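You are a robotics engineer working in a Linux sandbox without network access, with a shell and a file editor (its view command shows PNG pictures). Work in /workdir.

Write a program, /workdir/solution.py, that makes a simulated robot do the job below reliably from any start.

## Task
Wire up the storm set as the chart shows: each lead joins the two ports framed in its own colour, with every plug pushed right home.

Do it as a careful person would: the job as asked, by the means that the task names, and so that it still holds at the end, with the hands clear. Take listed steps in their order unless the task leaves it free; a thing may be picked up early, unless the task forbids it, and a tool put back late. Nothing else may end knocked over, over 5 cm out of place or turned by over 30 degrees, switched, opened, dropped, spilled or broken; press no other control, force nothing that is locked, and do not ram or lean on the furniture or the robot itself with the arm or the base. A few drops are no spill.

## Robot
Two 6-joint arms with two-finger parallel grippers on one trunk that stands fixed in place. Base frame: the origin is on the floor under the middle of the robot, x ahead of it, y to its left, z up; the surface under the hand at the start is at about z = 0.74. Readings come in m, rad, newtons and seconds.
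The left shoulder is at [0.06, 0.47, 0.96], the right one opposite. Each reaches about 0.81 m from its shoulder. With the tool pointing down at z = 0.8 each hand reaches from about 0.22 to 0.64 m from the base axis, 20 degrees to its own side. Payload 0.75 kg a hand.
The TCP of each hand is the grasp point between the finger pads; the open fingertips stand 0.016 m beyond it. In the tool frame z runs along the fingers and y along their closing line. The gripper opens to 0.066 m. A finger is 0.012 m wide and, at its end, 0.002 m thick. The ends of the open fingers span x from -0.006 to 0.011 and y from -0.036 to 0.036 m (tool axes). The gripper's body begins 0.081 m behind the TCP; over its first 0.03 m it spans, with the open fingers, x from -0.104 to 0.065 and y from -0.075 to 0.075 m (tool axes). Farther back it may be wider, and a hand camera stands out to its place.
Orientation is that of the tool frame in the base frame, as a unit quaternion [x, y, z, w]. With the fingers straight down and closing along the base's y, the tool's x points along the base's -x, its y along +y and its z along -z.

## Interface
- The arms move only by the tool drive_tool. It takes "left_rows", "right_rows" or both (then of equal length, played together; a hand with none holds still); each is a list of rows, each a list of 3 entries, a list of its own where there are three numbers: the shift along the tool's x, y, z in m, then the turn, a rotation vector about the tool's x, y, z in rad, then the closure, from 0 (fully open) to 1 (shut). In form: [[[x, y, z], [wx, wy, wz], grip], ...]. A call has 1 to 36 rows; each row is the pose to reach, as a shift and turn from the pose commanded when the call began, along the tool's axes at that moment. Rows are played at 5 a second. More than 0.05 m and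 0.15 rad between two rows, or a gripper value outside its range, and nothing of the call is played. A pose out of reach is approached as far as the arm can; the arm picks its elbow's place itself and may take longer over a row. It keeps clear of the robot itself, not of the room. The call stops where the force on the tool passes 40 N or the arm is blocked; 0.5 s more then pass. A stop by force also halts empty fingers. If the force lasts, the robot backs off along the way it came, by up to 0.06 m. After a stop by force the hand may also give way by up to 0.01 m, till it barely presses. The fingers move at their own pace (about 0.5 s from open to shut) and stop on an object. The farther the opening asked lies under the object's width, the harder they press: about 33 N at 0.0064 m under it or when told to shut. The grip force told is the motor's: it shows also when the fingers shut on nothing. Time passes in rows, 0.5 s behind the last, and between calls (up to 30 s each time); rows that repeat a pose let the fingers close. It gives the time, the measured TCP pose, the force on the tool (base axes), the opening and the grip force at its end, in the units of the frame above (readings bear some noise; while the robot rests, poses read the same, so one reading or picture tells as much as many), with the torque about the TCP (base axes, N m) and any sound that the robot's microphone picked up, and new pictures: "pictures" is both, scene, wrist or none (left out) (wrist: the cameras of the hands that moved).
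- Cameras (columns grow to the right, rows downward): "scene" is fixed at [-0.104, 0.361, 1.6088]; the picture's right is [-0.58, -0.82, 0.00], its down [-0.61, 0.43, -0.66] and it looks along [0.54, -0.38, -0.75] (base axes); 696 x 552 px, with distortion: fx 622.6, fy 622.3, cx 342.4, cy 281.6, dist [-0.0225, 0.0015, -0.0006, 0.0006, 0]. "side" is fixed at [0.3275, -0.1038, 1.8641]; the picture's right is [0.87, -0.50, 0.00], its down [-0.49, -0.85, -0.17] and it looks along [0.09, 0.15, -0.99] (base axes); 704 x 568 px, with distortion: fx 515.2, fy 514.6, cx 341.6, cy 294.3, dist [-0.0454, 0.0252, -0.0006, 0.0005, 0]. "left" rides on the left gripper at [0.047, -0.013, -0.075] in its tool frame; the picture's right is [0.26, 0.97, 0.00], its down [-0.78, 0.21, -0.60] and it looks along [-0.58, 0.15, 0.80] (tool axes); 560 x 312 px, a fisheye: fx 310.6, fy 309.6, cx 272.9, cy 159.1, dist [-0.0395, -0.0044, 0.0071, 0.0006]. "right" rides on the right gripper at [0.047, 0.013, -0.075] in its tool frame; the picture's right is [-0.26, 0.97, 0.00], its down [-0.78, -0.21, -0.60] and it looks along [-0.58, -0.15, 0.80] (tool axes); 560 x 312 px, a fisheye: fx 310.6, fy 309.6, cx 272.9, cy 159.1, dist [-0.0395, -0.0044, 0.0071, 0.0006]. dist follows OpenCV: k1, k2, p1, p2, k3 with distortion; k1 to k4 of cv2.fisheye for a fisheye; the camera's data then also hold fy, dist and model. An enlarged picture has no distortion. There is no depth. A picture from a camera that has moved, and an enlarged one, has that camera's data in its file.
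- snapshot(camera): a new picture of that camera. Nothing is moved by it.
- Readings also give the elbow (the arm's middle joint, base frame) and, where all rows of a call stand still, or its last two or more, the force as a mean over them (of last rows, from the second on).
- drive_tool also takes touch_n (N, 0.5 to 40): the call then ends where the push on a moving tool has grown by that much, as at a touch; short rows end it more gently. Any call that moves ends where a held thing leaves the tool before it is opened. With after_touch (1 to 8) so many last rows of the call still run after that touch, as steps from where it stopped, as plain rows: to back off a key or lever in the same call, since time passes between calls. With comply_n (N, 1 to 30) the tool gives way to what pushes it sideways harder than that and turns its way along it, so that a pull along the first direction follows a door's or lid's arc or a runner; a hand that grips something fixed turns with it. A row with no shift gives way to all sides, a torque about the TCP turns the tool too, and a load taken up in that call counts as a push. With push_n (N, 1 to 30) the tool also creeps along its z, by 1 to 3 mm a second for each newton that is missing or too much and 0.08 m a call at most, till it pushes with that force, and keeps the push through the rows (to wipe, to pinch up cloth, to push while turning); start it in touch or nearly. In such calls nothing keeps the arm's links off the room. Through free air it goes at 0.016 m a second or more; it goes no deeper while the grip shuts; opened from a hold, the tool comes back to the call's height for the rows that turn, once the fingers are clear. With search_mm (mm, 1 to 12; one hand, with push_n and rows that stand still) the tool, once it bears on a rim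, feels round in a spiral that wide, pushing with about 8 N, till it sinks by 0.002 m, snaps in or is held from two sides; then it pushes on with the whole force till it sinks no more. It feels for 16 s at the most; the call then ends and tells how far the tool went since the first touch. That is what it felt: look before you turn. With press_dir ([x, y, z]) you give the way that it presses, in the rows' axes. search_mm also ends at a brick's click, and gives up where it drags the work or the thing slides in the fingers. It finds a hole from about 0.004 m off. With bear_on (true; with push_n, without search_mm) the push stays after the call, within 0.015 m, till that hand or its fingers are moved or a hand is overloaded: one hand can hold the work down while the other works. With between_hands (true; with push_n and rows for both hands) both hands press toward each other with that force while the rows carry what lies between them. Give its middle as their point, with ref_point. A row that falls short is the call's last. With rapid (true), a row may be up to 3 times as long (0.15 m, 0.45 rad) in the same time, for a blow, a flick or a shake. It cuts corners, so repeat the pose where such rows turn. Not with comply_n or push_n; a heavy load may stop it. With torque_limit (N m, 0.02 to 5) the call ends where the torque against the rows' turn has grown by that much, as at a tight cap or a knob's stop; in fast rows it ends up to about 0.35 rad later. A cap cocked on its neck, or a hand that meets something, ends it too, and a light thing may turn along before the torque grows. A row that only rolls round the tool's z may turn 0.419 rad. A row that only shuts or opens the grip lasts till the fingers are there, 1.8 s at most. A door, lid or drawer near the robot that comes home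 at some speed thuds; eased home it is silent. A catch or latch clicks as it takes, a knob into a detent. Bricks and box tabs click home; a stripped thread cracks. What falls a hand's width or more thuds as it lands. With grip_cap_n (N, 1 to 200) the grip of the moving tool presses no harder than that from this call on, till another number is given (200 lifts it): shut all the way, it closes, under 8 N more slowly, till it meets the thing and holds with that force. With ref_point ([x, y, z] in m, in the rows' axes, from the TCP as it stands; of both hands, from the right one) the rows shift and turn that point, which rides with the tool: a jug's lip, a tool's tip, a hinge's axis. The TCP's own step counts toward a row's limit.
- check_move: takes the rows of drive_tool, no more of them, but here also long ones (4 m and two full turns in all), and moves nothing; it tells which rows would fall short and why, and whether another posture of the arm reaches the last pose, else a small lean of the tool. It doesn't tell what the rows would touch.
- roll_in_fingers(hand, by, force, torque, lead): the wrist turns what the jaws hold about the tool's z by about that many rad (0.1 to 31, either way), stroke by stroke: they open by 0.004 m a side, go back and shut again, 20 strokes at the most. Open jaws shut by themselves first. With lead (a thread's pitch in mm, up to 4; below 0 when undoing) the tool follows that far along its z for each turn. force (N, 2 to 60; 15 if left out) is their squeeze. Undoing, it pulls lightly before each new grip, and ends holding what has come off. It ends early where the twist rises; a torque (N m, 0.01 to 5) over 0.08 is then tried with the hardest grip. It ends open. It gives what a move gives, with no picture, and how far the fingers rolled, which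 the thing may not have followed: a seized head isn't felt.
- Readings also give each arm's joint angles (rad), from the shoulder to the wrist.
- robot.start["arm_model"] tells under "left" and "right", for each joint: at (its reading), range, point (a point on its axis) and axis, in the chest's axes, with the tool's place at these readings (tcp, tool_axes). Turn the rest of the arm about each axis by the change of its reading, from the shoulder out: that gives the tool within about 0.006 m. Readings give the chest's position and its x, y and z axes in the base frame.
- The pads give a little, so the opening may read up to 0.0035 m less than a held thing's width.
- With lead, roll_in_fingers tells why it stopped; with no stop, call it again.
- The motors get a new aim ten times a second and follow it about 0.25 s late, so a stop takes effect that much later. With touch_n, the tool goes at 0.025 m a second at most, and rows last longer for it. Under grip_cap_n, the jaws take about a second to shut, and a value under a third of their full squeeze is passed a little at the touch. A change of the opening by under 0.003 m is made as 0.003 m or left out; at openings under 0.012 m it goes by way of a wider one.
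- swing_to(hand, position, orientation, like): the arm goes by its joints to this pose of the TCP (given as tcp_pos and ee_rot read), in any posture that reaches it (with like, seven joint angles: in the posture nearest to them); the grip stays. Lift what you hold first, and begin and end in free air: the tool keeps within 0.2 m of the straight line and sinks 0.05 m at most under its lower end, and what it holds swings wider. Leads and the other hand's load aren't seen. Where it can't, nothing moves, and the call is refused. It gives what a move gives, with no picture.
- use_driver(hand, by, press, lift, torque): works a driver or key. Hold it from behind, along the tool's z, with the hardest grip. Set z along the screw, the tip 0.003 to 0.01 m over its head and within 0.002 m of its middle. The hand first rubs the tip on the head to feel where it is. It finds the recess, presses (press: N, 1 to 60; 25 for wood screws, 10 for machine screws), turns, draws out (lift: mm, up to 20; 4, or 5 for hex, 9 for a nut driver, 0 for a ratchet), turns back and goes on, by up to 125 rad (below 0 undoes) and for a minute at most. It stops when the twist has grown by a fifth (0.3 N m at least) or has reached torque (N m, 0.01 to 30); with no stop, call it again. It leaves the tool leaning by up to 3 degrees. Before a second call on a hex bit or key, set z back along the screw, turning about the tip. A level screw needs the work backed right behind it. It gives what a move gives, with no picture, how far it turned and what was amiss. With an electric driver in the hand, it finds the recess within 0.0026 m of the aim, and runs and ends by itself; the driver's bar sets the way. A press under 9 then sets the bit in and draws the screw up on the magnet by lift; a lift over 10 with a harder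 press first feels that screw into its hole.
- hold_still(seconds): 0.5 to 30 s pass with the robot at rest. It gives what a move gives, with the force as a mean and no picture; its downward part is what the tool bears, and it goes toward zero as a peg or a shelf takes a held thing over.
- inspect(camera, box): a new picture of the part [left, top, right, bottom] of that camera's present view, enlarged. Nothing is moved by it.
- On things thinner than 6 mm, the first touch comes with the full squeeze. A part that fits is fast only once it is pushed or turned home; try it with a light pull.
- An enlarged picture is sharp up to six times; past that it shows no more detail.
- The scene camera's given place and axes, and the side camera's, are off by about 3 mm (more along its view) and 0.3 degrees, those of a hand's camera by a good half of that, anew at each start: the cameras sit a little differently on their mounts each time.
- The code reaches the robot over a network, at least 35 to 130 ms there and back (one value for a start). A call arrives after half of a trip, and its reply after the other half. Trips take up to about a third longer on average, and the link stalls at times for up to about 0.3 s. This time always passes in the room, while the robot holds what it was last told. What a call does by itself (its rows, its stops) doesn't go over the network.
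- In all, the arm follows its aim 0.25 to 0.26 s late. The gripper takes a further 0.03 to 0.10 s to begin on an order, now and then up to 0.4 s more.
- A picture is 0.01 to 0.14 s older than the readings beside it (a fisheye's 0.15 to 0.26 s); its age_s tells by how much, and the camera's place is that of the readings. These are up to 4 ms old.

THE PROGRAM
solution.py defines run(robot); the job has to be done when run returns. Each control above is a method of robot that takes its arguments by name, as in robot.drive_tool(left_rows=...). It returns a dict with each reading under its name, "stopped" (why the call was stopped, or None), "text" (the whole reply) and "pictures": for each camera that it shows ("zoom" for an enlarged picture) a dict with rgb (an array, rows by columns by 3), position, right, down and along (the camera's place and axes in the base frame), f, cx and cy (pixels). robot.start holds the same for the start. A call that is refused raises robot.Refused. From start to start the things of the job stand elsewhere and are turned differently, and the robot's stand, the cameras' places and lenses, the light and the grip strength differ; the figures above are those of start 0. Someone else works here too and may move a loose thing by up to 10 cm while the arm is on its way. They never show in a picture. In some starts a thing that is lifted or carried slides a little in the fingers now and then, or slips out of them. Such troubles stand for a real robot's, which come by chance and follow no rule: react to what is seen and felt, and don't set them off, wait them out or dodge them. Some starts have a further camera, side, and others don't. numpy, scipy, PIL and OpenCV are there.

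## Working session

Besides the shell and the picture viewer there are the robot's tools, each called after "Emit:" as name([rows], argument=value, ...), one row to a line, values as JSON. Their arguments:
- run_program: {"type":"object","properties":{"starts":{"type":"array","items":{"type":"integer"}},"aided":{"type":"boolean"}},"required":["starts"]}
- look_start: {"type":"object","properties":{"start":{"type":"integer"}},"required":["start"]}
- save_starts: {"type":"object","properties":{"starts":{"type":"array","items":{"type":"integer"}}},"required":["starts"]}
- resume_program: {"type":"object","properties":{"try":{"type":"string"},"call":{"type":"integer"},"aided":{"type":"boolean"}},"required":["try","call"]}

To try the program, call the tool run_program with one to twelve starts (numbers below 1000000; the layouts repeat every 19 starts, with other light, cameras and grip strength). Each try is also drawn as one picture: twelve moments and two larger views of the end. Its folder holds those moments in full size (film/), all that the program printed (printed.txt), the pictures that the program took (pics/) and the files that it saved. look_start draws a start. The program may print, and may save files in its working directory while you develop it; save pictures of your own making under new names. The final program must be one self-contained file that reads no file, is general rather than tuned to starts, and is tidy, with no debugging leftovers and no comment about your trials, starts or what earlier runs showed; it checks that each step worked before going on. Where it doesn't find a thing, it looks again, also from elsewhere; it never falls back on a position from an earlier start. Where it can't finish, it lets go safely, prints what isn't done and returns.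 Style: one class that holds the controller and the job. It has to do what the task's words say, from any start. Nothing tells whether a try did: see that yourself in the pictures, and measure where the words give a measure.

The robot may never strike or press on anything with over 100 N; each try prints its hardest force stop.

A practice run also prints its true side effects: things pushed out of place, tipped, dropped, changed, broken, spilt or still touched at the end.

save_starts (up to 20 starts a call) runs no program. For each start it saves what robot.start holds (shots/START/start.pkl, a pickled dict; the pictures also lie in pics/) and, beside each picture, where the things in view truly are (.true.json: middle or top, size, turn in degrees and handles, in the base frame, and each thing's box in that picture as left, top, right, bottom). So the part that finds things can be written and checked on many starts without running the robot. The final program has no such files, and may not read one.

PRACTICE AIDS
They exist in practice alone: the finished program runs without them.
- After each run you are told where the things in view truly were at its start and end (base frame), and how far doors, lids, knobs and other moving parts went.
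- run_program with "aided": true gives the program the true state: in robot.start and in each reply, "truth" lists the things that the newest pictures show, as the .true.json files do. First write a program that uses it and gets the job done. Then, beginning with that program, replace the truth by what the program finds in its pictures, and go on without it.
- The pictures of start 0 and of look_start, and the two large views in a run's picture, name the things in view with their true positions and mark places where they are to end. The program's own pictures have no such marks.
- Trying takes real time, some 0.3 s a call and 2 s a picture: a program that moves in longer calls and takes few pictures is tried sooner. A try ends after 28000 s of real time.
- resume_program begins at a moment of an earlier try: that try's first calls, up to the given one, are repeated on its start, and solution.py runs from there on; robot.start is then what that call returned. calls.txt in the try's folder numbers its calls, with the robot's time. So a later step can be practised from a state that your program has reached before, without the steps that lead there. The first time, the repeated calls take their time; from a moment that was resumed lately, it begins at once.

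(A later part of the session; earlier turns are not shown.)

```bash
cd /workdir && wc -l src/*.py dev/harness.py && cat src/a_geometry.py src/b_vision.py
```

```text
  192 src/a_geometry.py
  269 src/b_vision.py
  107 src/c_plugs.py
  209 src/d_arms.py
  238 src/e_survey.py
  205 src/f_planning.py
  190 src/g_handling.py
  129 src/h_job.py
   92 dev/harness.py
 1631 total
"""Wire up the storm set: plug every lead into the two ports framed in its colour.

The hand cameras find the ports' frames, which also serve to calibrate both arms. Each
plug is then found on the table, fetched to a free spot if it can't be taken where it
lies, steered into its port by sight and pushed until it snaps home.
"""
from functools import lru_cache
from itertools import product
from types import SimpleNamespace as Record

import cv2
import numpy as np
from scipy.optimize import least_squares
from scipy.spatial.transform import Rotation

COLOURS = ("yellow", "red", "white", "blue", "green")
SIDES = {"left": 1, "right": -1}
X, Y, Z = np.eye(3)

# The robot (m, rad, N).
SHOULDER = np.array([0.06, 0.47, 0.96])
UPPER_ARM, UPPER_ARM_BEND = np.hypot(0.05955, 0.3), np.arctan2(0.05955, 0.3)
FOREARM, HAND_LENGTH = 0.3, 0.2
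JOINT_LOW = np.array([-2.9, -1.7, 0.55, -2.9, 0.25, -2.9])
JOINT_HIGH = np.array([2.9, 1.17, 3.0, 2.9, 2.1, 2.9])
JOINT_STIFFNESS = np.array([43, 265, 227, 78, 37, 10.4])
JOINT_COMFORT = np.array([0.2, 0.2, 0.4, 0.3, 0.35, 0.3])
STAND_FRONT, STAND_TOP = 0.175, 0.84
FULL_OPENING = 0.066
FINGER_EDGE = np.array([[-0.0148, 0.0034, -0.025], [-0.0014, 0, 0.016], [0.009, 0, 0.016], [0.0132, 0.0093, -0.005]])

# The storm set (m). A plug's x axis runs to its tip, a port's into its device.
TABLE_HEIGHT = 0.74
PORT_HEIGHT = 0.04
FRAME_HALF, FRAME_BAR = np.array([0.016, 0.015]), 0.003
BODY_HALF = {"round": np.array([0.014, 0.007, 0.007]), "flat": np.array([0.014, 0.009, 0.007]),
             "cord": np.array([0.01, 0.006, 0.004])}
BODY_ROUNDING = 0.0032
TIP_LENGTH = {"round": 0.010, "flat": 0.009}
BOOT_END, STIFF_END = 0.024, 0.055
DEVICE_OVERHANG, DEVICE_HEIGHT = 0.05, 0.19

# The way of working (m, rad).
PLUGGING_TILTS = np.radians([42, 48])
JAW_ROOM = 0.009
LOOK_BACK = 0.045
HOME_WITHIN = 0.0025
MOST_TRIES = 14


# ---------------------------------------------------------------- geometry

def altered(record, **changes):
    return Record(**{**vars(record), **changes})


def about_x(angle):
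    c, s = np.cos(angle), np.sin(angle)
    return np.array([[1, 0, 0], [0, c, -s], [0, s, c]])


def about_y(angle):
    c, s = np.cos(angle), np.sin(angle)
    return np.array([[c, 0, s], [0, 1, 0], [-s, 0, c]])


def about_z(angle):
    c, s = np.cos(angle), np.sin(angle)
    return np.array([[c, -s, 0], [s, c, 0], [0, 0, 1]])


def turn(vector):
    return cv2.Rodrigues(np.array(vector, float))[0]


def turn_between(start, end):
    """The rotation vector from one set of axes to another, in the first one's axes."""
    return Rotation.from_matrix(start.T @ end).as_rotvec()


def length(vectors):
    return np.linalg.norm(vectors, axis=-1)


def hand_axes(yaw, tilt, roll=0.0):
    """Tool axes with the fingers leaning towards `yaw` by `tilt`, rolled about that heading."""
    return about_z(yaw) @ about_x(roll) @ about_y(np.pi - tilt)


def heading(axes):
    return np.arctan2(axes[1, 0], axes[0, 0])


def moved(position, axes, x):
    """A pose shifted and turned along its own axes."""
    return position + axes @ x[:3], axes @ turn(x[3:6])


def drawn_back(position, axes, way):
    return position - way * axes[:, 2], axes


def behind(plug, way):
    return plug.p - way * plug.R[:, 0]


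def hand_pose(position, axes, grip):
    """Where the TCP is when a plug that lies in the fingers as `grip` tells has this pose."""
    tool = axes @ grip.R.T
    return position - tool @ grip.p, tool


def distance_to_segment(points, start, end):
    span = end - start
    along = np.clip((points - start) @ span / max(span @ span, 1e-12), 0, 1)
    return length(points - start - np.multiply.outer(along, span))


def distance_to_stand(points):
    return np.maximum(points[:, 0] - STAND_FRONT, points[:, 2] - STAND_TOP)


def forward(side, q):
    """TCP position and axes of an arm at the joint angles q."""
    waist = about_z(-side * q[0])
    forearm = waist @ about_y(q[1] + q[2])
    axes = forearm @ about_z(-side * q[3]) @ about_y(q[4]) @ about_z(-side * q[5])
    elbow = SHOULDER * [1, side, 1] + UPPER_ARM * waist @ about_y(q[1] + UPPER_ARM_BEND)[:, 2]
    return elbow + FOREARM * forearm[:, 2] + HAND_LENGTH * axes[:, 2], axes


def inverse(side, position, axes):
    """Joint angles for a TCP pose, elbow up; out of reach, the elbow comes out straight."""
    wrist = position - HAND_LENGTH * axes[:, 2] - SHOULDER * [1, side, 1]
    waist = np.arctan2(wrist[1], wrist[0])
    cosine = (wrist @ wrist - UPPER_ARM ** 2 - FOREARM ** 2) / (2 * UPPER_ARM * FOREARM)
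    bend = np.arccos(np.clip(cosine, -1, 1))
    upper = (np.arctan2(np.hypot(wrist[0], wrist[1]), wrist[2])
             - np.arctan2(FOREARM * np.sin(bend), UPPER_ARM + FOREARM * np.cos(bend)))
    rest = (about_z(waist) @ about_y(upper + bend)).T @ axes
    return np.array([-side * waist, upper - UPPER_ARM_BEND, bend + UPPER_ARM_BEND,
                     -side * np.arctan2(rest[1, 2], rest[0, 2]), np.arccos(np.clip(rest[2, 2], -1, 1)),
                     -side * np.arctan2(rest[2, 1], -rest[2, 0])])


def jacobian(side, q, joints=6):
    """How the TCP's position changes with each of the first joints."""
    here = forward(side, q)[0]
    return np.array([forward(side, q + 1e-6 * step)[0] - here for step in np.eye(6)[:joints]]).T / 1e-6


def joint_lag(side, q):
    """How far each joint sags from its command, and how far friction holds it back."""
    pointing = about_z(side * q[0]) @ forward(side, q)[1][:, 2]
    load = np.array([1, np.sin(q[1] + UPPER_ARM_BEND), np.sin(q[1] + q[2]), pointing[0]])
    sag = [0, load @ [-2.5, 13.6, 18.9, -3.8], load @ [-3.0, 2.8, 7.3, 6.4], 2, 1, -1]
    friction = [4.2, load @ [6.3, 9.6, 7.2, 5.3], load @ [3.8, 1.7, 4.1, 0.1], 4, 4.4, 3.4]
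    return np.array(sag) / 1000, np.array(friction) / 1000


def finger_edges(opening):
    """The corners of both fingertips as a hand's camera sees them, in the tool frame."""
    edge = FINGER_EDGE + [0, opening / 2, 0]
    return np.array([edge, edge * [1, -1, 1]])


@lru_cache
def hand_points(opening):
    """Points on the outside of the hand, in the tool frame."""
    depth = np.r_[np.arange(0.016, -0.03, -0.004), -0.04, -0.05]
    levels = [-0.05, -0.03, 0.0, 0.016]
    edges = [np.interp(depth, levels, x) for x in ([-0.028, -0.021, -0.007, -0.0014], [0.027, 0.019, 0.012, 0.009])]
    thickness = np.interp(depth, levels, [0.029, 0.025, 0.009, 0.002])
    fingers = [np.c_[x, opening / 2 + part * thickness, depth] for x in edges for part in (0.2, 1)]
    rail = [[x, y, z] for x, z in ((-0.02, -0.075), (0.016, -0.075), (-0.03, -0.1), (0.026, -0.1))
            for y in (0.025, 0.05, 0.075)]
    camera = [[x, y, z] for x, z in ((0.055, -0.071), (0.065, -0.083)) for y in (0.008, 0.026)]
    block = [[-0.102, 0.023, -0.095], [-0.111, 0.023, -0.119], [-0.075, 0.023, -0.138]]
    wrist = [[x, 0.035, z] for x in (-0.035, 0.035) for z in (-0.15, -0.23)]
    half = np.vstack(fingers + [rail, camera, block, wrist])
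    return np.vstack([half, half * [1, -1, 1]])


def rounded_box(half):
    """Points on the surface of a plug's body."""
    a, b = np.meshgrid(*[np.linspace(0, np.pi / 2, 6)] * 2)
    octant = np.stack([np.cos(a) * np.cos(b), np.sin(a) * np.cos(b), np.sin(b)], -1).reshape(-1, 3)
    corner = half - BODY_ROUNDING + BODY_ROUNDING * np.unique(octant.round(9), axis=0)
    return np.vstack([corner * [i, j, k] for i in (-1, 1) for j in (-1, 1) for k in (-1, 1)])


BODY_POINTS = {kind: rounded_box(half) for kind, half in BODY_HALF.items()}


# ---------------------------------------------------------------- pictures

def camera_pose(picture):
    u, _, vt = np.linalg.svd(np.array([picture["right"], picture["down"], picture["along"]], float).T)
    return np.array(picture["position"], float), u @ vt


def project(view, points):
    local = (np.asarray(points) - view.p) @ view.R
    return view.f * local[..., :2] / np.maximum(local[..., 2:], 1e-4) + view.c


def rays(view, pixels):
    return np.c_[(pixels - view.c) / view.f, np.ones(len(pixels))] @ view.R.T


def pixels_per_metre(view, point):
    return view.f / ((point - view.p) @ view.R[:, 2])


def inside(view, pixels, border=3):
    return ((pixels > border) & (pixels < np.array(view.rgb.shape[1::-1]) - 1 - border)).all(-1)


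def sample(image, pixels):
    return cv2.remap(image, pixels.astype(np.float32), None, cv2.INTER_LINEAR, borderMode=cv2.BORDER_REPLICATE)


def blur(image, sigma):
    return cv2.GaussianBlur(image, (0, 0), sigma)


def colour_strength(rgb, colour):
    r, g, b = np.moveaxis(rgb.astype(np.float32), -1, 0)
    if colour == "yellow":
        return np.minimum(r, g) - b
    if colour == "red":
        return r - np.maximum(g, b)
    if colour == "green":
        return g - np.maximum(r, 0.8 * b)
    if colour == "blue":
        return b - 0.7 * r - 0.3 * g
    return np.minimum(np.minimum(r, g), b)


def colour_name(rgb):
    r, g, b = rgb
    if min(rgb) > 0.68 * max(rgb):
        return "white"
    if b >= max(r, g):
        return "blue"
    return "red" if g < 0.62 * r else "yellow" if g < 1.15 * r else "green"


# ---------------------------------------------------------------- fitting outlines to edges

def fall_across(image, outline, pixels, reach):
    """How much the image falls across an outline; `pixels` has a column for each trial place."""
    step = outline.normals[:, None] * reach
    fall = sample(image, pixels - step) - sample(image, pixels + step)
    return fall if outline.hue is None else (fall * outline.hue[:, None]).sum(-1)


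def best_shift(image, outline, x, span, width, enough):
    """The shift in pixels that lays an outline best on the image's edges, and their mean contrast."""
    steps = np.linspace(-span, span, 2 * int(np.ceil(span / width)) + 1)
    shifts = np.stack(np.meshgrid(steps, steps), -1).reshape(-1, 2)
    fall = fall_across(image, outline, outline.pixels(x)[:, None] + shifts, width)
    contrast = np.tanh(fall / enough).mean(0)
    return shifts[contrast.argmax()], contrast.max()


def nearest_edges(image, outline, pixels, reach):
    """Where the image falls most steeply across each point of an outline, and how steeply."""
    steps = np.arange(-reach - 0.5, reach + 0.51, 0.5)
    places = pixels[:, None] + outline.normals[:, None] * steps[:, None]
    along = outline.normals[:, None, ::-1] * [-1, 1]
    fall = sum(fall_across(image, outline, places + k * along, 0.75) for k in (-1, 0, 1)) / 3
    peak = fall.argmax(1)
    index, row = np.clip(peak, 1, len(steps) - 2), np.arange(len(pixels))
    before, at, after = (fall[row, index + k] for k in (-1, 0, 1))
    offset = steps[index] + 0.5 * np.clip(0.5 * (before - after) / np.minimum(before - 2 * at + after, -1e-6), -1, 1)
    return pixels + outline.normals * offset[:, None], at * (peak == index)


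def fit_outline(view, image, make_outline, start, expected, spread, reaches):
    """Fit the parameters of an outline to the image's edges, given what is expected of them."""
    x, spread = np.array(start, float), np.array(spread, float)
    for reach in reaches:
        outline = make_outline(x)
        pixels = outline.pixels(x)
        edges, strength = nearest_edges(image, outline, pixels, max(reach, 2))
        strength = strength / outline.strength
        usable = inside(view, pixels) & (strength > max(0.3 * np.percentile(strength, 80), 1e-6))
        if usable.sum() < 12:
            return None
        for _ in range(3):
            pixels = outline.pixels(x)
            miss = ((edges - pixels) * outline.normals).sum(1)
            slopes = np.array([((outline.pixels(x + 1e-3 * step) - pixels) * outline.normals).sum(1)
                               for step in np.diag(spread)]).T / 1e-3
            noise = max(0.2, 1.5 * np.median(abs(miss[usable])))
            weight = usable / (1 + (miss / noise / 2) ** 2) ** 2 / noise ** 2 * min(1, 100 / usable.sum())
            x = x + spread * np.linalg.solve(slopes.T @ (slopes * weight[:, None]) + np.eye(len(x)),
                                             slopes.T @ (weight * miss) - (x - expected) / spread)
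    return Record(x=x, noise=noise, share=np.mean(usable & (abs(miss) < max(1.0, reaches[-1] / 2))))


def flat_outline(view, position, axes, points, normals, hue=None, strength=1.0):
    """The outline of marks on a device's face: x moves the face and, if given, widens the marks."""
    def pixels(x, shift=0.0):
        p, R = moved(position, axes, x)
        return project(view, (points + normals * sum(x[6:]) + shift) @ R.T + p)

    def make(x):
        along = pixels(x, 1e-4 * np.cross(normals, X)) - pixels(x)
        across = along[:, ::-1] * [-1, 1] / length(along)[:, None]
        across *= np.sign(((pixels(x, 1e-4 * normals) - pixels(x)) * across).sum(1))[:, None]
        return Record(pixels=pixels, normals=across, hue=hue, strength=strength)
    return make


def finger_outline(view, mount):
    """The silhouette of the fingertips: x moves the camera on its mount."""
    def sides(x):
        p, R = moved(*mount, x)
        corners = project(Record(p=p, R=R, f=view.f, c=view.c), finger_edges(view.opening))
        return np.linspace(corners[:, :-1], corners[:, 1:], 20)[2:-2]

    def make(x):
        points = sides(x)
        normals = (points[-1] - points[0])[..., ::-1] * [1, -1]
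        outward = ((points[0] - points.mean((0, 2))[:, None]) * normals).sum(-1)
        normals = np.broadcast_to(normals * (np.sign(outward) / length(normals))[..., None], points.shape)
        return Record(pixels=lambda x: sides(x).reshape(-1, 2), normals=normals.reshape(-1, 2), hue=None, strength=1.0)
    return make


def body_outline(view, kind, position, axes, held, count=120):
    """The silhouette of a plug's body, less what its boot and the fingers hide: x moves the body."""
    def make(x):
        p, R = moved(position, axes, x)
        corners = project(view, BODY_POINTS[kind] @ R.T + p)
        hull = cv2.convexHull(corners.astype(np.float32), returnPoints=False)[:, 0]
        hull = np.r_[hull, hull[0]]
        sides = np.diff(corners[hull], axis=0)
        way = np.r_[0, np.cumsum(length(sides))]
        stations = (np.arange(count) + 0.5) / count * way[-1]
        points = np.array([np.interp(stations, way, column) for column in BODY_POINTS[kind][hull].T]).T
        normals = sides[np.searchsorted(way, stations) - 1][:, ::-1] * [1, -1]
        around = project(view, points @ R.T + p)
        normals *= (np.sign(((around - corners.mean(0)) * normals).sum(1)) / length(normals))[:, None]
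        boot = project(view, p - np.outer([BODY_HALF[kind][0], BOOT_END + 0.004], R[:, 0]))
        free = distance_to_segment(around, *boot) > 0.0038 * pixels_per_metre(view, p)
        if held:
            towards = np.sign((view.p - p) @ R)
            free &= (points[:, 1] * towards[1] < BODY_HALF[kind][1] - 0.002) | (points[:, 0] * towards[0] > 0.009)

        def pixels(x):
            p, R = moved(position, axes, x)
            return project(view, points[free] @ R.T + p)
        return Record(pixels=pixels, normals=normals[free], hue=None, strength=1.0)
    return make


# ---------------------------------------------------------------- ports

def frame_edges():
    points, normals = [], []
    for half, outward in ((FRAME_HALF, 1), (FRAME_HALF - FRAME_BAR, -1)):
        for side in np.array([[1, 0], [0, 1], [-1, 0], [0, -1]]):
            for along in np.linspace(-0.011, 0.011, 14):
                points.append(np.r_[0, side * half + side[::-1] * along])
                normals.append(np.r_[0, side * outward])
    return np.array(points), np.array(normals, float)


FRAME_POINTS, FRAME_NORMALS = frame_edges()
FRAME_CORNERS = np.array([[0, i * FRAME_HALF[0], j * FRAME_HALF[1]] for i in (-1, 1) for j in (-1, 1)])


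def hollow_quads(image, levels):
    """The corners of four-sided rings that stand out at any of these levels."""
    quads = []
    for level in levels:
        contours, tree = cv2.findContours((image > level).astype(np.uint8), cv2.RETR_CCOMP, cv2.CHAIN_APPROX_NONE)
        for hole, (*_, parent) in zip(contours, tree[0] if contours else []):
            if parent < 0 or len(hole) < 40:
                continue
            ring = contours[parent]
            area = cv2.contourArea(ring)
            quad = cv2.approxPolyDP(ring, 0.04 * cv2.arcLength(ring, True), True)[:, 0]
            if (len(quad) == 4 and 0.4 < cv2.contourArea(hole) / area < 0.85 and cv2.contourArea(quad) > 0.85 * area
                    and all(length(other - quad[0]).min() > 6 for other in quads)):
                quads.append(quad.astype(float))
    return quads


def find_frames(view):
    """The coloured frames of the ports in a picture, each with its pose."""
    frames = []
    for colour in COLOURS:
        image = blur(colour_strength(view.rgb, colour), 0.8)
        for quad in hollow_quads(image, range(40, 220, 22) if colour == "white" else (10, 16, 24, 35, 50, 70, 95)):
            sight = rays(view, quad)
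            if (sight[:, 0] < 0.1).any():
                continue
            sight /= sight[:, :1]
            size = np.sqrt(cv2.contourArea(sight[:, 1:].astype(np.float32)))
            guess = view.p + sight.mean(0) * FRAME_HALF.sum() / size
            if abs(guess[2] - TABLE_HEIGHT - PORT_HEIGHT) > 0.06:
                continue
            scale = pixels_per_metre(view, guess)
            fit = fit_outline(view, image, flat_outline(view, guess, np.eye(3), FRAME_POINTS, FRAME_NORMALS),
                              np.zeros(7), np.zeros(7), [0.03] * 3 + [0.15] * 3 + [0.0005],
                              scale * np.array([0.003, 0.002, 0.0012, 0.001, 0.0006]))
            if fit is None or fit.share < 0.8 or abs(fit.x[6]) > 0.0007 or length(fit.x[3:6]) > 0.3:
                continue
            p, R = moved(guess, np.eye(3), fit.x)
            bars = project(view, (FRAME_POINTS - FRAME_NORMALS * FRAME_BAR / 2) @ R.T + p)
            if (colour_name(np.median(sample(view.rgb, bars[None])[0], 0)) == colour
                    and all(length(p - other.p) > 0.02 for other in frames)):
                frames.append(Record(colour=colour, p=p, R=R, corners=project(view, FRAME_CORNERS @ R.T + p)))
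    return frames


def port_kind(view, frame):
    """Whether the bright rim inside a frame is round or flat."""
    angles = np.linspace(0, 2 * np.pi, 40)
    rims = {"round": 0.0036 * np.c_[0 * angles, np.cos(angles), np.sin(angles)],
            "flat": np.array([[0, y, z] for y in (-0.0069, 0.0069) for z in np.linspace(-0.003, 0.003, 10)])}
    image = blur(colour_strength(view.rgb, "white"), 1.0)
    return max(rims, key=lambda kind: np.median(sample(image, project(view, rims[kind] @ frame.R.T + frame.p)[None])))


def learn_face(view, frame, pitch=0.0002):
    """The edges of all that is printed round a port: frame, rim and lettering."""
    z, y = np.meshgrid(np.arange(-0.033, 0.034, pitch), np.arange(-0.03, 0.03, pitch), indexing="ij")
    pixels = project(view, np.stack([0 * y, y, z], -1) @ frame.R.T + frame.p)
    image = blur(sample(np.sqrt(view.rgb.astype(np.float32)), pixels), 1.0)
    along_y, along_z = cv2.Sobel(image, -1, 1, 0) / 8, cv2.Sobel(image, -1, 0, 1) / 8
    angle = 0.5 * np.arctan2(2 * (along_y * along_z).sum(-1), (along_y ** 2 - along_z ** 2).sum(-1))
    normal = np.stack([np.cos(angle), np.sin(angle)], -1)
    rise = along_y * normal[..., :1] + along_z * normal[..., 1:]
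    strength = length(rise)
    grid = np.stack(np.indices(strength.shape)[::-1], -1)
    before, after = sample(strength, grid - normal), sample(strength, grid + normal)
    edge = ((strength > np.maximum(before, 0.35)) & (strength >= after) & inside(view, pixels, 10)
            & ((abs(y) < FRAME_HALF[0] + 0.0025) | (abs(z) > FRAME_HALF[1] + 0.003)))
    edge = tuple(index[::max(1, edge.sum() // 1200)] for index in np.nonzero(edge))
    shift = 0.5 * (before - after)[edge] / np.minimum((before - 2 * strength + after)[edge], -1e-6)
    normals = np.c_[0 * shift, normal[edge]]
    return Record(points=np.c_[0 * shift, y[edge], z[edge]] + normals * shift[:, None] * pitch, normals=normals,
                  hue=-rise[edge] / strength[edge][:, None], strength=strength[edge])


def track_port(view, port):
    """A port as a picture shows it, from whatever of its surroundings is not hidden."""
    image = blur(np.sqrt(view.rgb.astype(np.float32)), 0.8)
    face, scale = port.face, pixels_per_metre(view, port.p)
    make = flat_outline(view, port.p, port.R, face.points, face.normals, face.hue, face.strength)
    shift, _ = best_shift(image, make(np.zeros(6)), np.zeros(6), 0.003 * scale, 0.0003 * scale, 1.5)
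    start = np.r_[port.R.T @ view.R[:, :2] @ shift / scale, 0, 0, 0]
    fit = fit_outline(view, image, make, start, np.zeros(6), [0.001, 0.002, 0.002] + [0.004] * 3,
                      scale * np.array([0.0008, 0.0006, 0.0004]))
    p, R = moved(port.p, port.R, fit.x if fit and fit.share > 0.12 else np.zeros(6))
    return altered(port, p=p, R=R)
```

```bash
cd /workdir && cat src/c_plugs.py src/d_arms.py
```

```text
# ---------------------------------------------------------------- plugs

UNSEEN, BARE, OTHER = -1, len(COLOURS), len(COLOURS) + 1
MAP_PITCH = 0.0015


def finger_mask(view, mount):
    """The pixels that the fingers fill."""
    mask = np.zeros(view.rgb.shape[:2], np.uint8)
    for a, b, c, d in project(Record(p=mount[0], R=mount[1], f=view.f, c=view.c), finger_edges(view.opening)):
        cv2.fillConvexPoly(mask, np.array([b + 12 * (a - b), b, c, c + 12 * (d - c)], np.int32), 1)
    return cv2.dilate(mask, np.ones((15, 15), np.uint8))


def label_table(view, grid, hidden):
    """What a picture shows at each point of a grid on the table: a lead's colour, bare table or other."""
    pixels = project(view, grid)
    seen = inside(view, pixels) & (sample(hidden, pixels) == 0)
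    if seen.sum() < 1000:
        return np.full(seen.shape, UNSEEN)
    rgb = sample(view.rgb, pixels) + np.float32(1)
    greys = rgb[seen & (rgb.min(-1) > 0.7 * rgb.max(-1)) & (rgb.min(-1) > 60)]
    rgb /= np.median(greys, 0) if len(greys) else 150
    r, g, b = np.moveaxis(rgb, -1, 0)
    brightness, grey = rgb.mean(-1), rgb.min(-1) > 0.82 * rgb.max(-1)
    bare = seen & grey & (brightness > 0.6)
    for _ in range(2):
        weight = bare.astype(np.float32)
        around = blur(brightness * weight, 0.014 / MAP_PITCH) / (blur(weight, 0.014 / MAP_PITCH) + 1e-6)
        white = grey & (brightness > 1.1 * around) & (brightness > 0.85)
        bare &= ~white
    masks = {"yellow": (b < 0.62 * g) & (g > 0.72 * r) & (g < 1.1 * r), "red": np.maximum(g, b) < 0.58 * r,
             "white": white, "blue": (r < 0.68 * b) & (g < 0.9 * b), "green": (r < 0.72 * g) & (b < 0.85 * g)}
    return np.select([~seen] + [masks[colour] for colour in COLOURS] + [bare], [UNSEEN, *range(BARE + 1)], OTHER)


def lead_mask(labels, colour):
    """The cells of a map that a lead fills, including those where another cord crosses it."""
    own = (labels == COLOURS.index(colour)).astype(np.uint8)
    narrow, wide = (cv2.morphologyEx(own, cv2.MORPH_CLOSE, np.ones((size, size))) for size in (3, 7))
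    return np.where(labels == BARE, narrow, wide)


def map_cells(grid, points):
    cells = np.rint((points[..., :2] - grid[0, 0, :2]) / MAP_PITCH).astype(int)
    return tuple(np.moveaxis(np.clip(cells, 0, np.array(grid.shape[:2]) - 1), -1, 0))


@lru_cache
def patch(back, front, right, left):
    """Points all over a level rectangle."""
    return np.array([[x, y, 0] for x in np.arange(back, front, 0.003) for y in np.arange(right, left, 0.003)])


def fit_plug(view, plug, spread, span, trials=(), held=False):
    """A plug as a picture shows it, from the best of some trial moves and of shifts within `span`."""
    image, scale = blur(colour_strength(view.rgb, plug.colour), 0.8), pixels_per_metre(view, plug.p)
    make = body_outline(view, plug.kind, plug.p, plug.R, held)
    trials = [np.zeros(6), *np.array(trials, float)]
    shifts, contrasts = zip(*[best_shift(image, make(x), x, span * scale, 0.001 * scale, 25) for x in trials])
    best = np.argmax(contrasts)
    start = trials[best] + np.r_[plug.R.T @ view.R[:, :2] @ shifts[best] / scale, 0, 0, 0]
    fit = fit_outline(view, image, make, start, np.zeros(6), spread, scale * np.geomspace(0.002, 0.0006, 5))
    if fit is None or fit.share < 0.5:
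        return None
    p, R = moved(plug.p, plug.R, fit.x)
    return altered(plug, p=p, R=R, quality=fit.share - fit.noise / scale / 0.001)


def quality(fit):
    return fit.quality if fit else 0.0


def shows_colour(view, plug):
    """Whether a picture has a plug's colour on a good part of where its body would be."""
    pixels = sample(view.rgb, project(view, plug.p + patch(-0.012, 0.006, -0.004, 0.005) @ plug.R.T)[None])[0]
    return np.mean([colour_name(rgb) == plug.colour and max(rgb) > 60 for rgb in pixels.astype(float)]) > 0.4


def find_plugs(view, grid, labels):
    """The plugs that lie in a picture, given its map of the table. A plug points away from its cord."""
    fan = np.array([[[-way, (way - 0.014) * aside, 0] for aside in np.linspace(-0.9, 0.9, 21)]
                    for way in np.linspace(0.018, 0.042, 9)])
    plugs = []
    for colour in COLOURS:
        mask = lead_mask(labels, colour)
        thick = cv2.distanceTransform(mask, cv2.DIST_L2, 5) * MAP_PITCH > 0.0055
        _, _, sizes, centres = cv2.connectedComponentsWithStats(thick.astype(np.uint8))
        for area, (column, row) in zip(sizes[1:, cv2.CC_STAT_AREA] * MAP_PITCH ** 2, centres[1:]):
            if not 10e-6 < area < 800e-6:
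                continue
            fits = []
            for kind, axes in (("round", np.eye(3)), ("flat", np.eye(3)), ("flat", about_x(np.pi / 2))):
                upright = np.r_[0, 0, 0, axes[2]]
                spread = np.r_[abs(axes.T @ [0.004, 0.004, 0.0015]), 0.03, 0.03, 0.03] + 3 * upright
                guess = Record(colour=colour, kind=kind, p=grid[round(row), round(column)], R=axes)
                fits.append(fit_plug(view, guess, spread, 0.003, np.outer(np.linspace(-1.5, 1.5, 14), upright)))
            plug = max(fits, key=quality)
            if quality(plug) < 0.4:
                continue
            both_ways = [about_z(heading(plug.R) + half) for half in (0, np.pi)]
            cords = [mask[map_cells(grid, plug.p + fan @ R.T)].any(1).mean() for R in both_ways]
            if np.ptp(cords) > 0.2:
                plugs.append(altered(plug, R=both_ways[np.argmax(cords)], flatness=quality(fits[1]) - quality(fits[0])))
    return sorted(plugs, key=quality, reverse=True)


class StormSet:
    """The controller of both arms and the job that they do."""

    def __init__(self, robot):
        self.robot = robot
        self.reading = robot.start
        self.arms = {}
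        for hand, side in SIDES.items():
            p, R = self.read_pose(hand)
            picture = robot.start["pictures"][hand]
            camera_p, camera_R = camera_pose(picture)
            self.arms[hand] = Record(side=side, command=(p, R), adrift=True, opening=FULL_OPENING, lens=picture,
                                     mount=(R.T @ (camera_p - p), R.T @ camera_R), errors=np.zeros(12),
                                     mount_error=np.zeros(6), bias=np.zeros(6), load=None)
        self.row = None
        self.table = TABLE_HEIGHT
        self.ports = []
        self.sightings = []
        self.plugs = []
        self.spans = {}
        self.grid = self.labels = None
        self.sounds = []
        self.idle_sweeps = 0

    # ------------------------------------------------------------ moving the arms

    def read_pose(self, hand):
        return (np.array(self.reading[hand + "_tcp_pos"], float),
                Rotation.from_quat(self.reading[hand + "_ee_rot"]).as_matrix())

    def joints(self, hand):
        """An arm's joint angles, with the calibrated errors of their readings taken out."""
        arm = self.arms[hand]
        return inverse(arm.side, *self.read_pose(hand)) + arm.errors[:6]

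    def pose(self, hand):
        return forward(SIDES[hand], self.joints(hand))

    def grip_width(self, hand):
        return self.reading[hand + "_gripper_width"]

    def take_in(self, reply, hands):
        """Note what a move gave. After one that ended early, the hands' commands are only roughly known."""
        self.reading = reply
        self.sounds += [sound for sound in ("snap", "pop") if sound in str(reply.get("heard"))]
        if reply["stopped"] or "out of reach" in reply["text"]:
            for hand in hands:
                self.arms[hand].command, self.arms[hand].adrift = self.read_pose(hand), True
            raise RuntimeError(reply["stopped"] or "a pose was out of reach")

    def swing(self, hand, position, axes):
        """Go to a pose in free air, which also makes sure of what the arm is commanded to."""
        arm = self.arms[hand]
        q = inverse(arm.side, position, axes) - arm.errors[:6]
        p, R = forward(arm.side, q)
        self.take_in(self.robot.swing_to(hand=hand, position=p.tolist(), like=np.insert(q, 2, 0).tolist(),
                                         orientation=Rotation.from_matrix(R).as_quat().tolist()), [hand])
        arm.command, arm.adrift = (p, R), False

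    def play(self, commands, hold=0):
        """Send each hand through its commanded poses, and rest at the last for `hold` rows."""
        count = max(map(len, commands.values())) + hold
        for first in range(0, count, 36):
            rows = {}
            for hand, poses in commands.items():
                arm = self.arms[hand]
                part = [poses[min(i, len(poses) - 1)] for i in range(first, min(first + 36, count))]
                here, axes = arm.command
                rows[hand + "_rows"] = [[(axes.T @ (p - here)).tolist(), turn_between(axes, R).tolist(),
                                         1 - arm.opening / FULL_OPENING] for p, R in part]
            self.take_in(self.robot.drive_tool(**rows), commands)
            for hand, poses in commands.items():
                self.arms[hand].command = poses[min(first + 35, len(poses) - 1)]

    def commands_for(self, hand, path, force=None):
        """The poses to command so that the soft joints really follow a path, pushing with a force."""
        arm = self.arms[hand]
        before, last = self.joints(hand), inverse(arm.side, *arm.command)
        poses = [arm.command]
        for q in path:
            sag, friction = joint_lag(arm.side, q)
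            aim = q - arm.errors[:6] - arm.bias - sag + friction * np.clip((q - before) * len(path) / 0.002, -1, 1)
            if force is not None:
                aim += jacobian(arm.side, q).T @ force / JOINT_STIFFNESS
            for parts in range(1, 100):
                steps = [forward(arm.side, between) for between in np.linspace(last, aim, parts + 1)[1:]]
                if all(length(b[0] - a[0]) < 0.049 and length(turn_between(a[1], b[1])) < 0.147
                       for a, b in zip(poses[-1:] + steps, steps)):
                    break
            poses += steps
            before, last = q, aim
        return poses[1:]

    def follow(self, paths, hold=0, force=None):
        """Follow joint paths; in free air, what is left over corrects the next command."""
        starts = {hand: self.joints(hand) for hand in paths}
        self.play({hand: self.commands_for(hand, path, force) for hand, path in paths.items()}, hold)
        if force is None:
            for hand, path in paths.items():
                arm, q = self.arms[hand], self.joints(hand)
                arm.bias = np.clip(arm.bias + 0.5 * (q - path[-1]) * (abs(q - starts[hand]) > 0.004), -0.008, 0.008)

    def move(self, hand, position, axes, pace=0.02, hold=0, force=None):
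        """Move the TCP in a straight line, by `pace` a row at most."""
        here, now = self.pose(hand)
        spin = turn_between(now, axes)
        count = int(max(length(position - here) / pace, length(spin) / 0.08)) + 1
        path = [inverse(SIDES[hand], here + (position - here) * share, now @ turn(spin * share))
                for share in np.arange(1, count + 1) / count]
        self.follow({hand: path}, hold, force)

    def set_fingers(self, hand, opening):
        self.arms[hand].opening = opening
        self.play({hand: [self.arms[hand].command]}, hold=1)

    def route(self, hand, position, axes):
        """A joint path to a pose that keeps the TCP near the straight line and the hand in free air."""
        arm = self.arms[hand]
        shape = hand_points(round(max(arm.opening, self.grip_width(hand)), 3))
        ends = [self.joints(hand), inverse(arm.side, position, axes)]
        poses = [forward(arm.side, q) for q in ends]

        def gaps(p, R):
            points = shape @ R.T + p
            return np.min([self.distance_to_row(points), points[:, 2] - self.table, distance_to_stand(points)], axis=1)

        at_ends, path = [gaps(*pose) for pose in poses], [ends[0]]
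        for share in np.linspace(0, 1, 25)[1:-1]:
            wanted = np.min([[0.02, 0.06, 0.02], at_ends[0] + 0.2 * share, at_ends[1] + 0.2 * (1 - share)], axis=0)
            on_line = poses[0][0] + (poses[1][0] - poses[0][0]) * share
            q = ends[0] + (ends[1] - ends[0]) * share
            for _ in range(5):
                p, R = forward(arm.side, q)
                back, up, _ = np.maximum(wanted - gaps(on_line, R), 0)
                aim = on_line - back * X + up * Z
                off = max(wanted[2] - gaps(aim, R)[2], 0)
                aim += off * Z + np.clip(gaps(aim, R)[0] - wanted[0], 0, off) * X
                slopes = jacobian(arm.side, q, 3)
                q[:3] += np.linalg.solve(slopes.T @ slopes + 1e-3 * np.eye(3), slopes.T @ (aim - p))
                q[:3] = np.clip(q[:3], JOINT_LOW[:3], JOINT_HIGH[:3])
            path.append(q)
        path = np.array(path + [ends[1]])
        poses = [forward(arm.side, q) for q in path]
        rows = np.r_[0, np.cumsum([max(length(b[0] - a[0]) / 0.036, length(turn_between(a[1], b[1])) / 0.125,
                                       abs(step).max() / 0.18, 1e-6)
                                   for a, b, step in zip(poses, poses[1:], np.diff(path, axis=0))])]
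        stations = np.linspace(0, rows[-1], int(rows[-1]) + 2)[1:]
        return np.array([np.interp(stations, rows, joint) for joint in path.T]).T

    def is_at(self, hand, position, axes):
        p, R = self.pose(hand)
        return length(p - position) < 0.009 and length(turn_between(R, axes)) < 0.06

    def travel(self, goals):
        """Take each hand through free air to its goal, and check that it got there."""
        self.follow({hand: self.route(hand, *goal) for hand, goal in goals.items()}, hold=2)
        for hand, (position, axes) in goals.items():
            if self.arms[hand].adrift or not self.is_at(hand, position, axes):
                self.arms[hand].adrift = True
                self.swing(hand, position + 0.012 * Z, axes)
                self.move(hand, position, axes, hold=2)
            if not self.is_at(hand, position, axes):
                raise RuntimeError("an arm did not get where it was sent")

    def bring(self, hand, position, axes):
        """Travel with one hand while the other one gets out of its way."""
        goals = {other: self.parked(other) for other in SIDES
                 if length(self.pose(other)[0] - self.parked(other)[0]) > 0.05}
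        self.travel({**goals, hand: (position, axes)})

    # ------------------------------------------------------------ where a hand can be

    def distance_to_row(self, points):
        return (self.row.p - points) @ self.row.R[:, 0]

    def distance_to_devices(self, points):
        places = [port.p[1] for port in self.ports]
        beside = np.maximum(points[..., 1] - max(places), min(places) - points[..., 1]) - DEVICE_OVERHANG
        return np.max([self.distance_to_row(points), beside, points[..., 2] - self.table - DEVICE_HEIGHT], axis=0)

    def clearance(self, position, axes, opening, but=None):
        """The least room between a hand and the devices, the robot's stand, the table and other plugs."""
        shape = hand_points(round(opening, 3))
        points = shape @ axes.T + position
        gaps = [self.distance_to_devices(points), distance_to_stand(points),
                points[shape[:, 2] < -0.045, 2] - self.table - 0.006]
        for plug in self.located() + [self.seated(port) for port in self.ports if port.filled]:
            if length(plug.p - position) < 0.2 and (but is None or length(plug.p - but.p) > 0.012):
                gaps.append(distance_to_segment(points, behind(plug, 0.02), behind(plug, -0.014))
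                            - BODY_HALF[plug.kind][1])
        return min(gap.min() for gap in gaps)

    def strain(self, hand, position, axes):
        """How near a pose brings an arm to its limits: 0 is at ease, infinite is beyond them."""
        arm = self.arms[hand]
        q = inverse(arm.side, position, axes) - arm.errors[:6]
        room = np.minimum(q - JOINT_LOW, JOINT_HIGH - q) / JOINT_COMFORT
        if room.min() > 0:
            p, R = forward(arm.side, q)
            room = np.r_[room, (distance_to_stand(hand_points(0.03) @ R.T + p).min() - 0.003) / 0.012]
        return np.inf if room.min() <= 0 else np.sum(np.clip(1 - room, 0, 1) ** 2)

    def twist(self, hand, start, end):
        """How far the hand turns on its way between two poses, beyond the shortest turn."""
        path = np.linspace(inverse(SIDES[hand], *start), inverse(SIDES[hand], *end), 7)
        axes = [forward(SIDES[hand], q)[1] for q in path]
        return sum(length(turn_between(*pair)) for pair in zip(axes, axes[1:])) - length(turn_between(start[1], end[1]))
```

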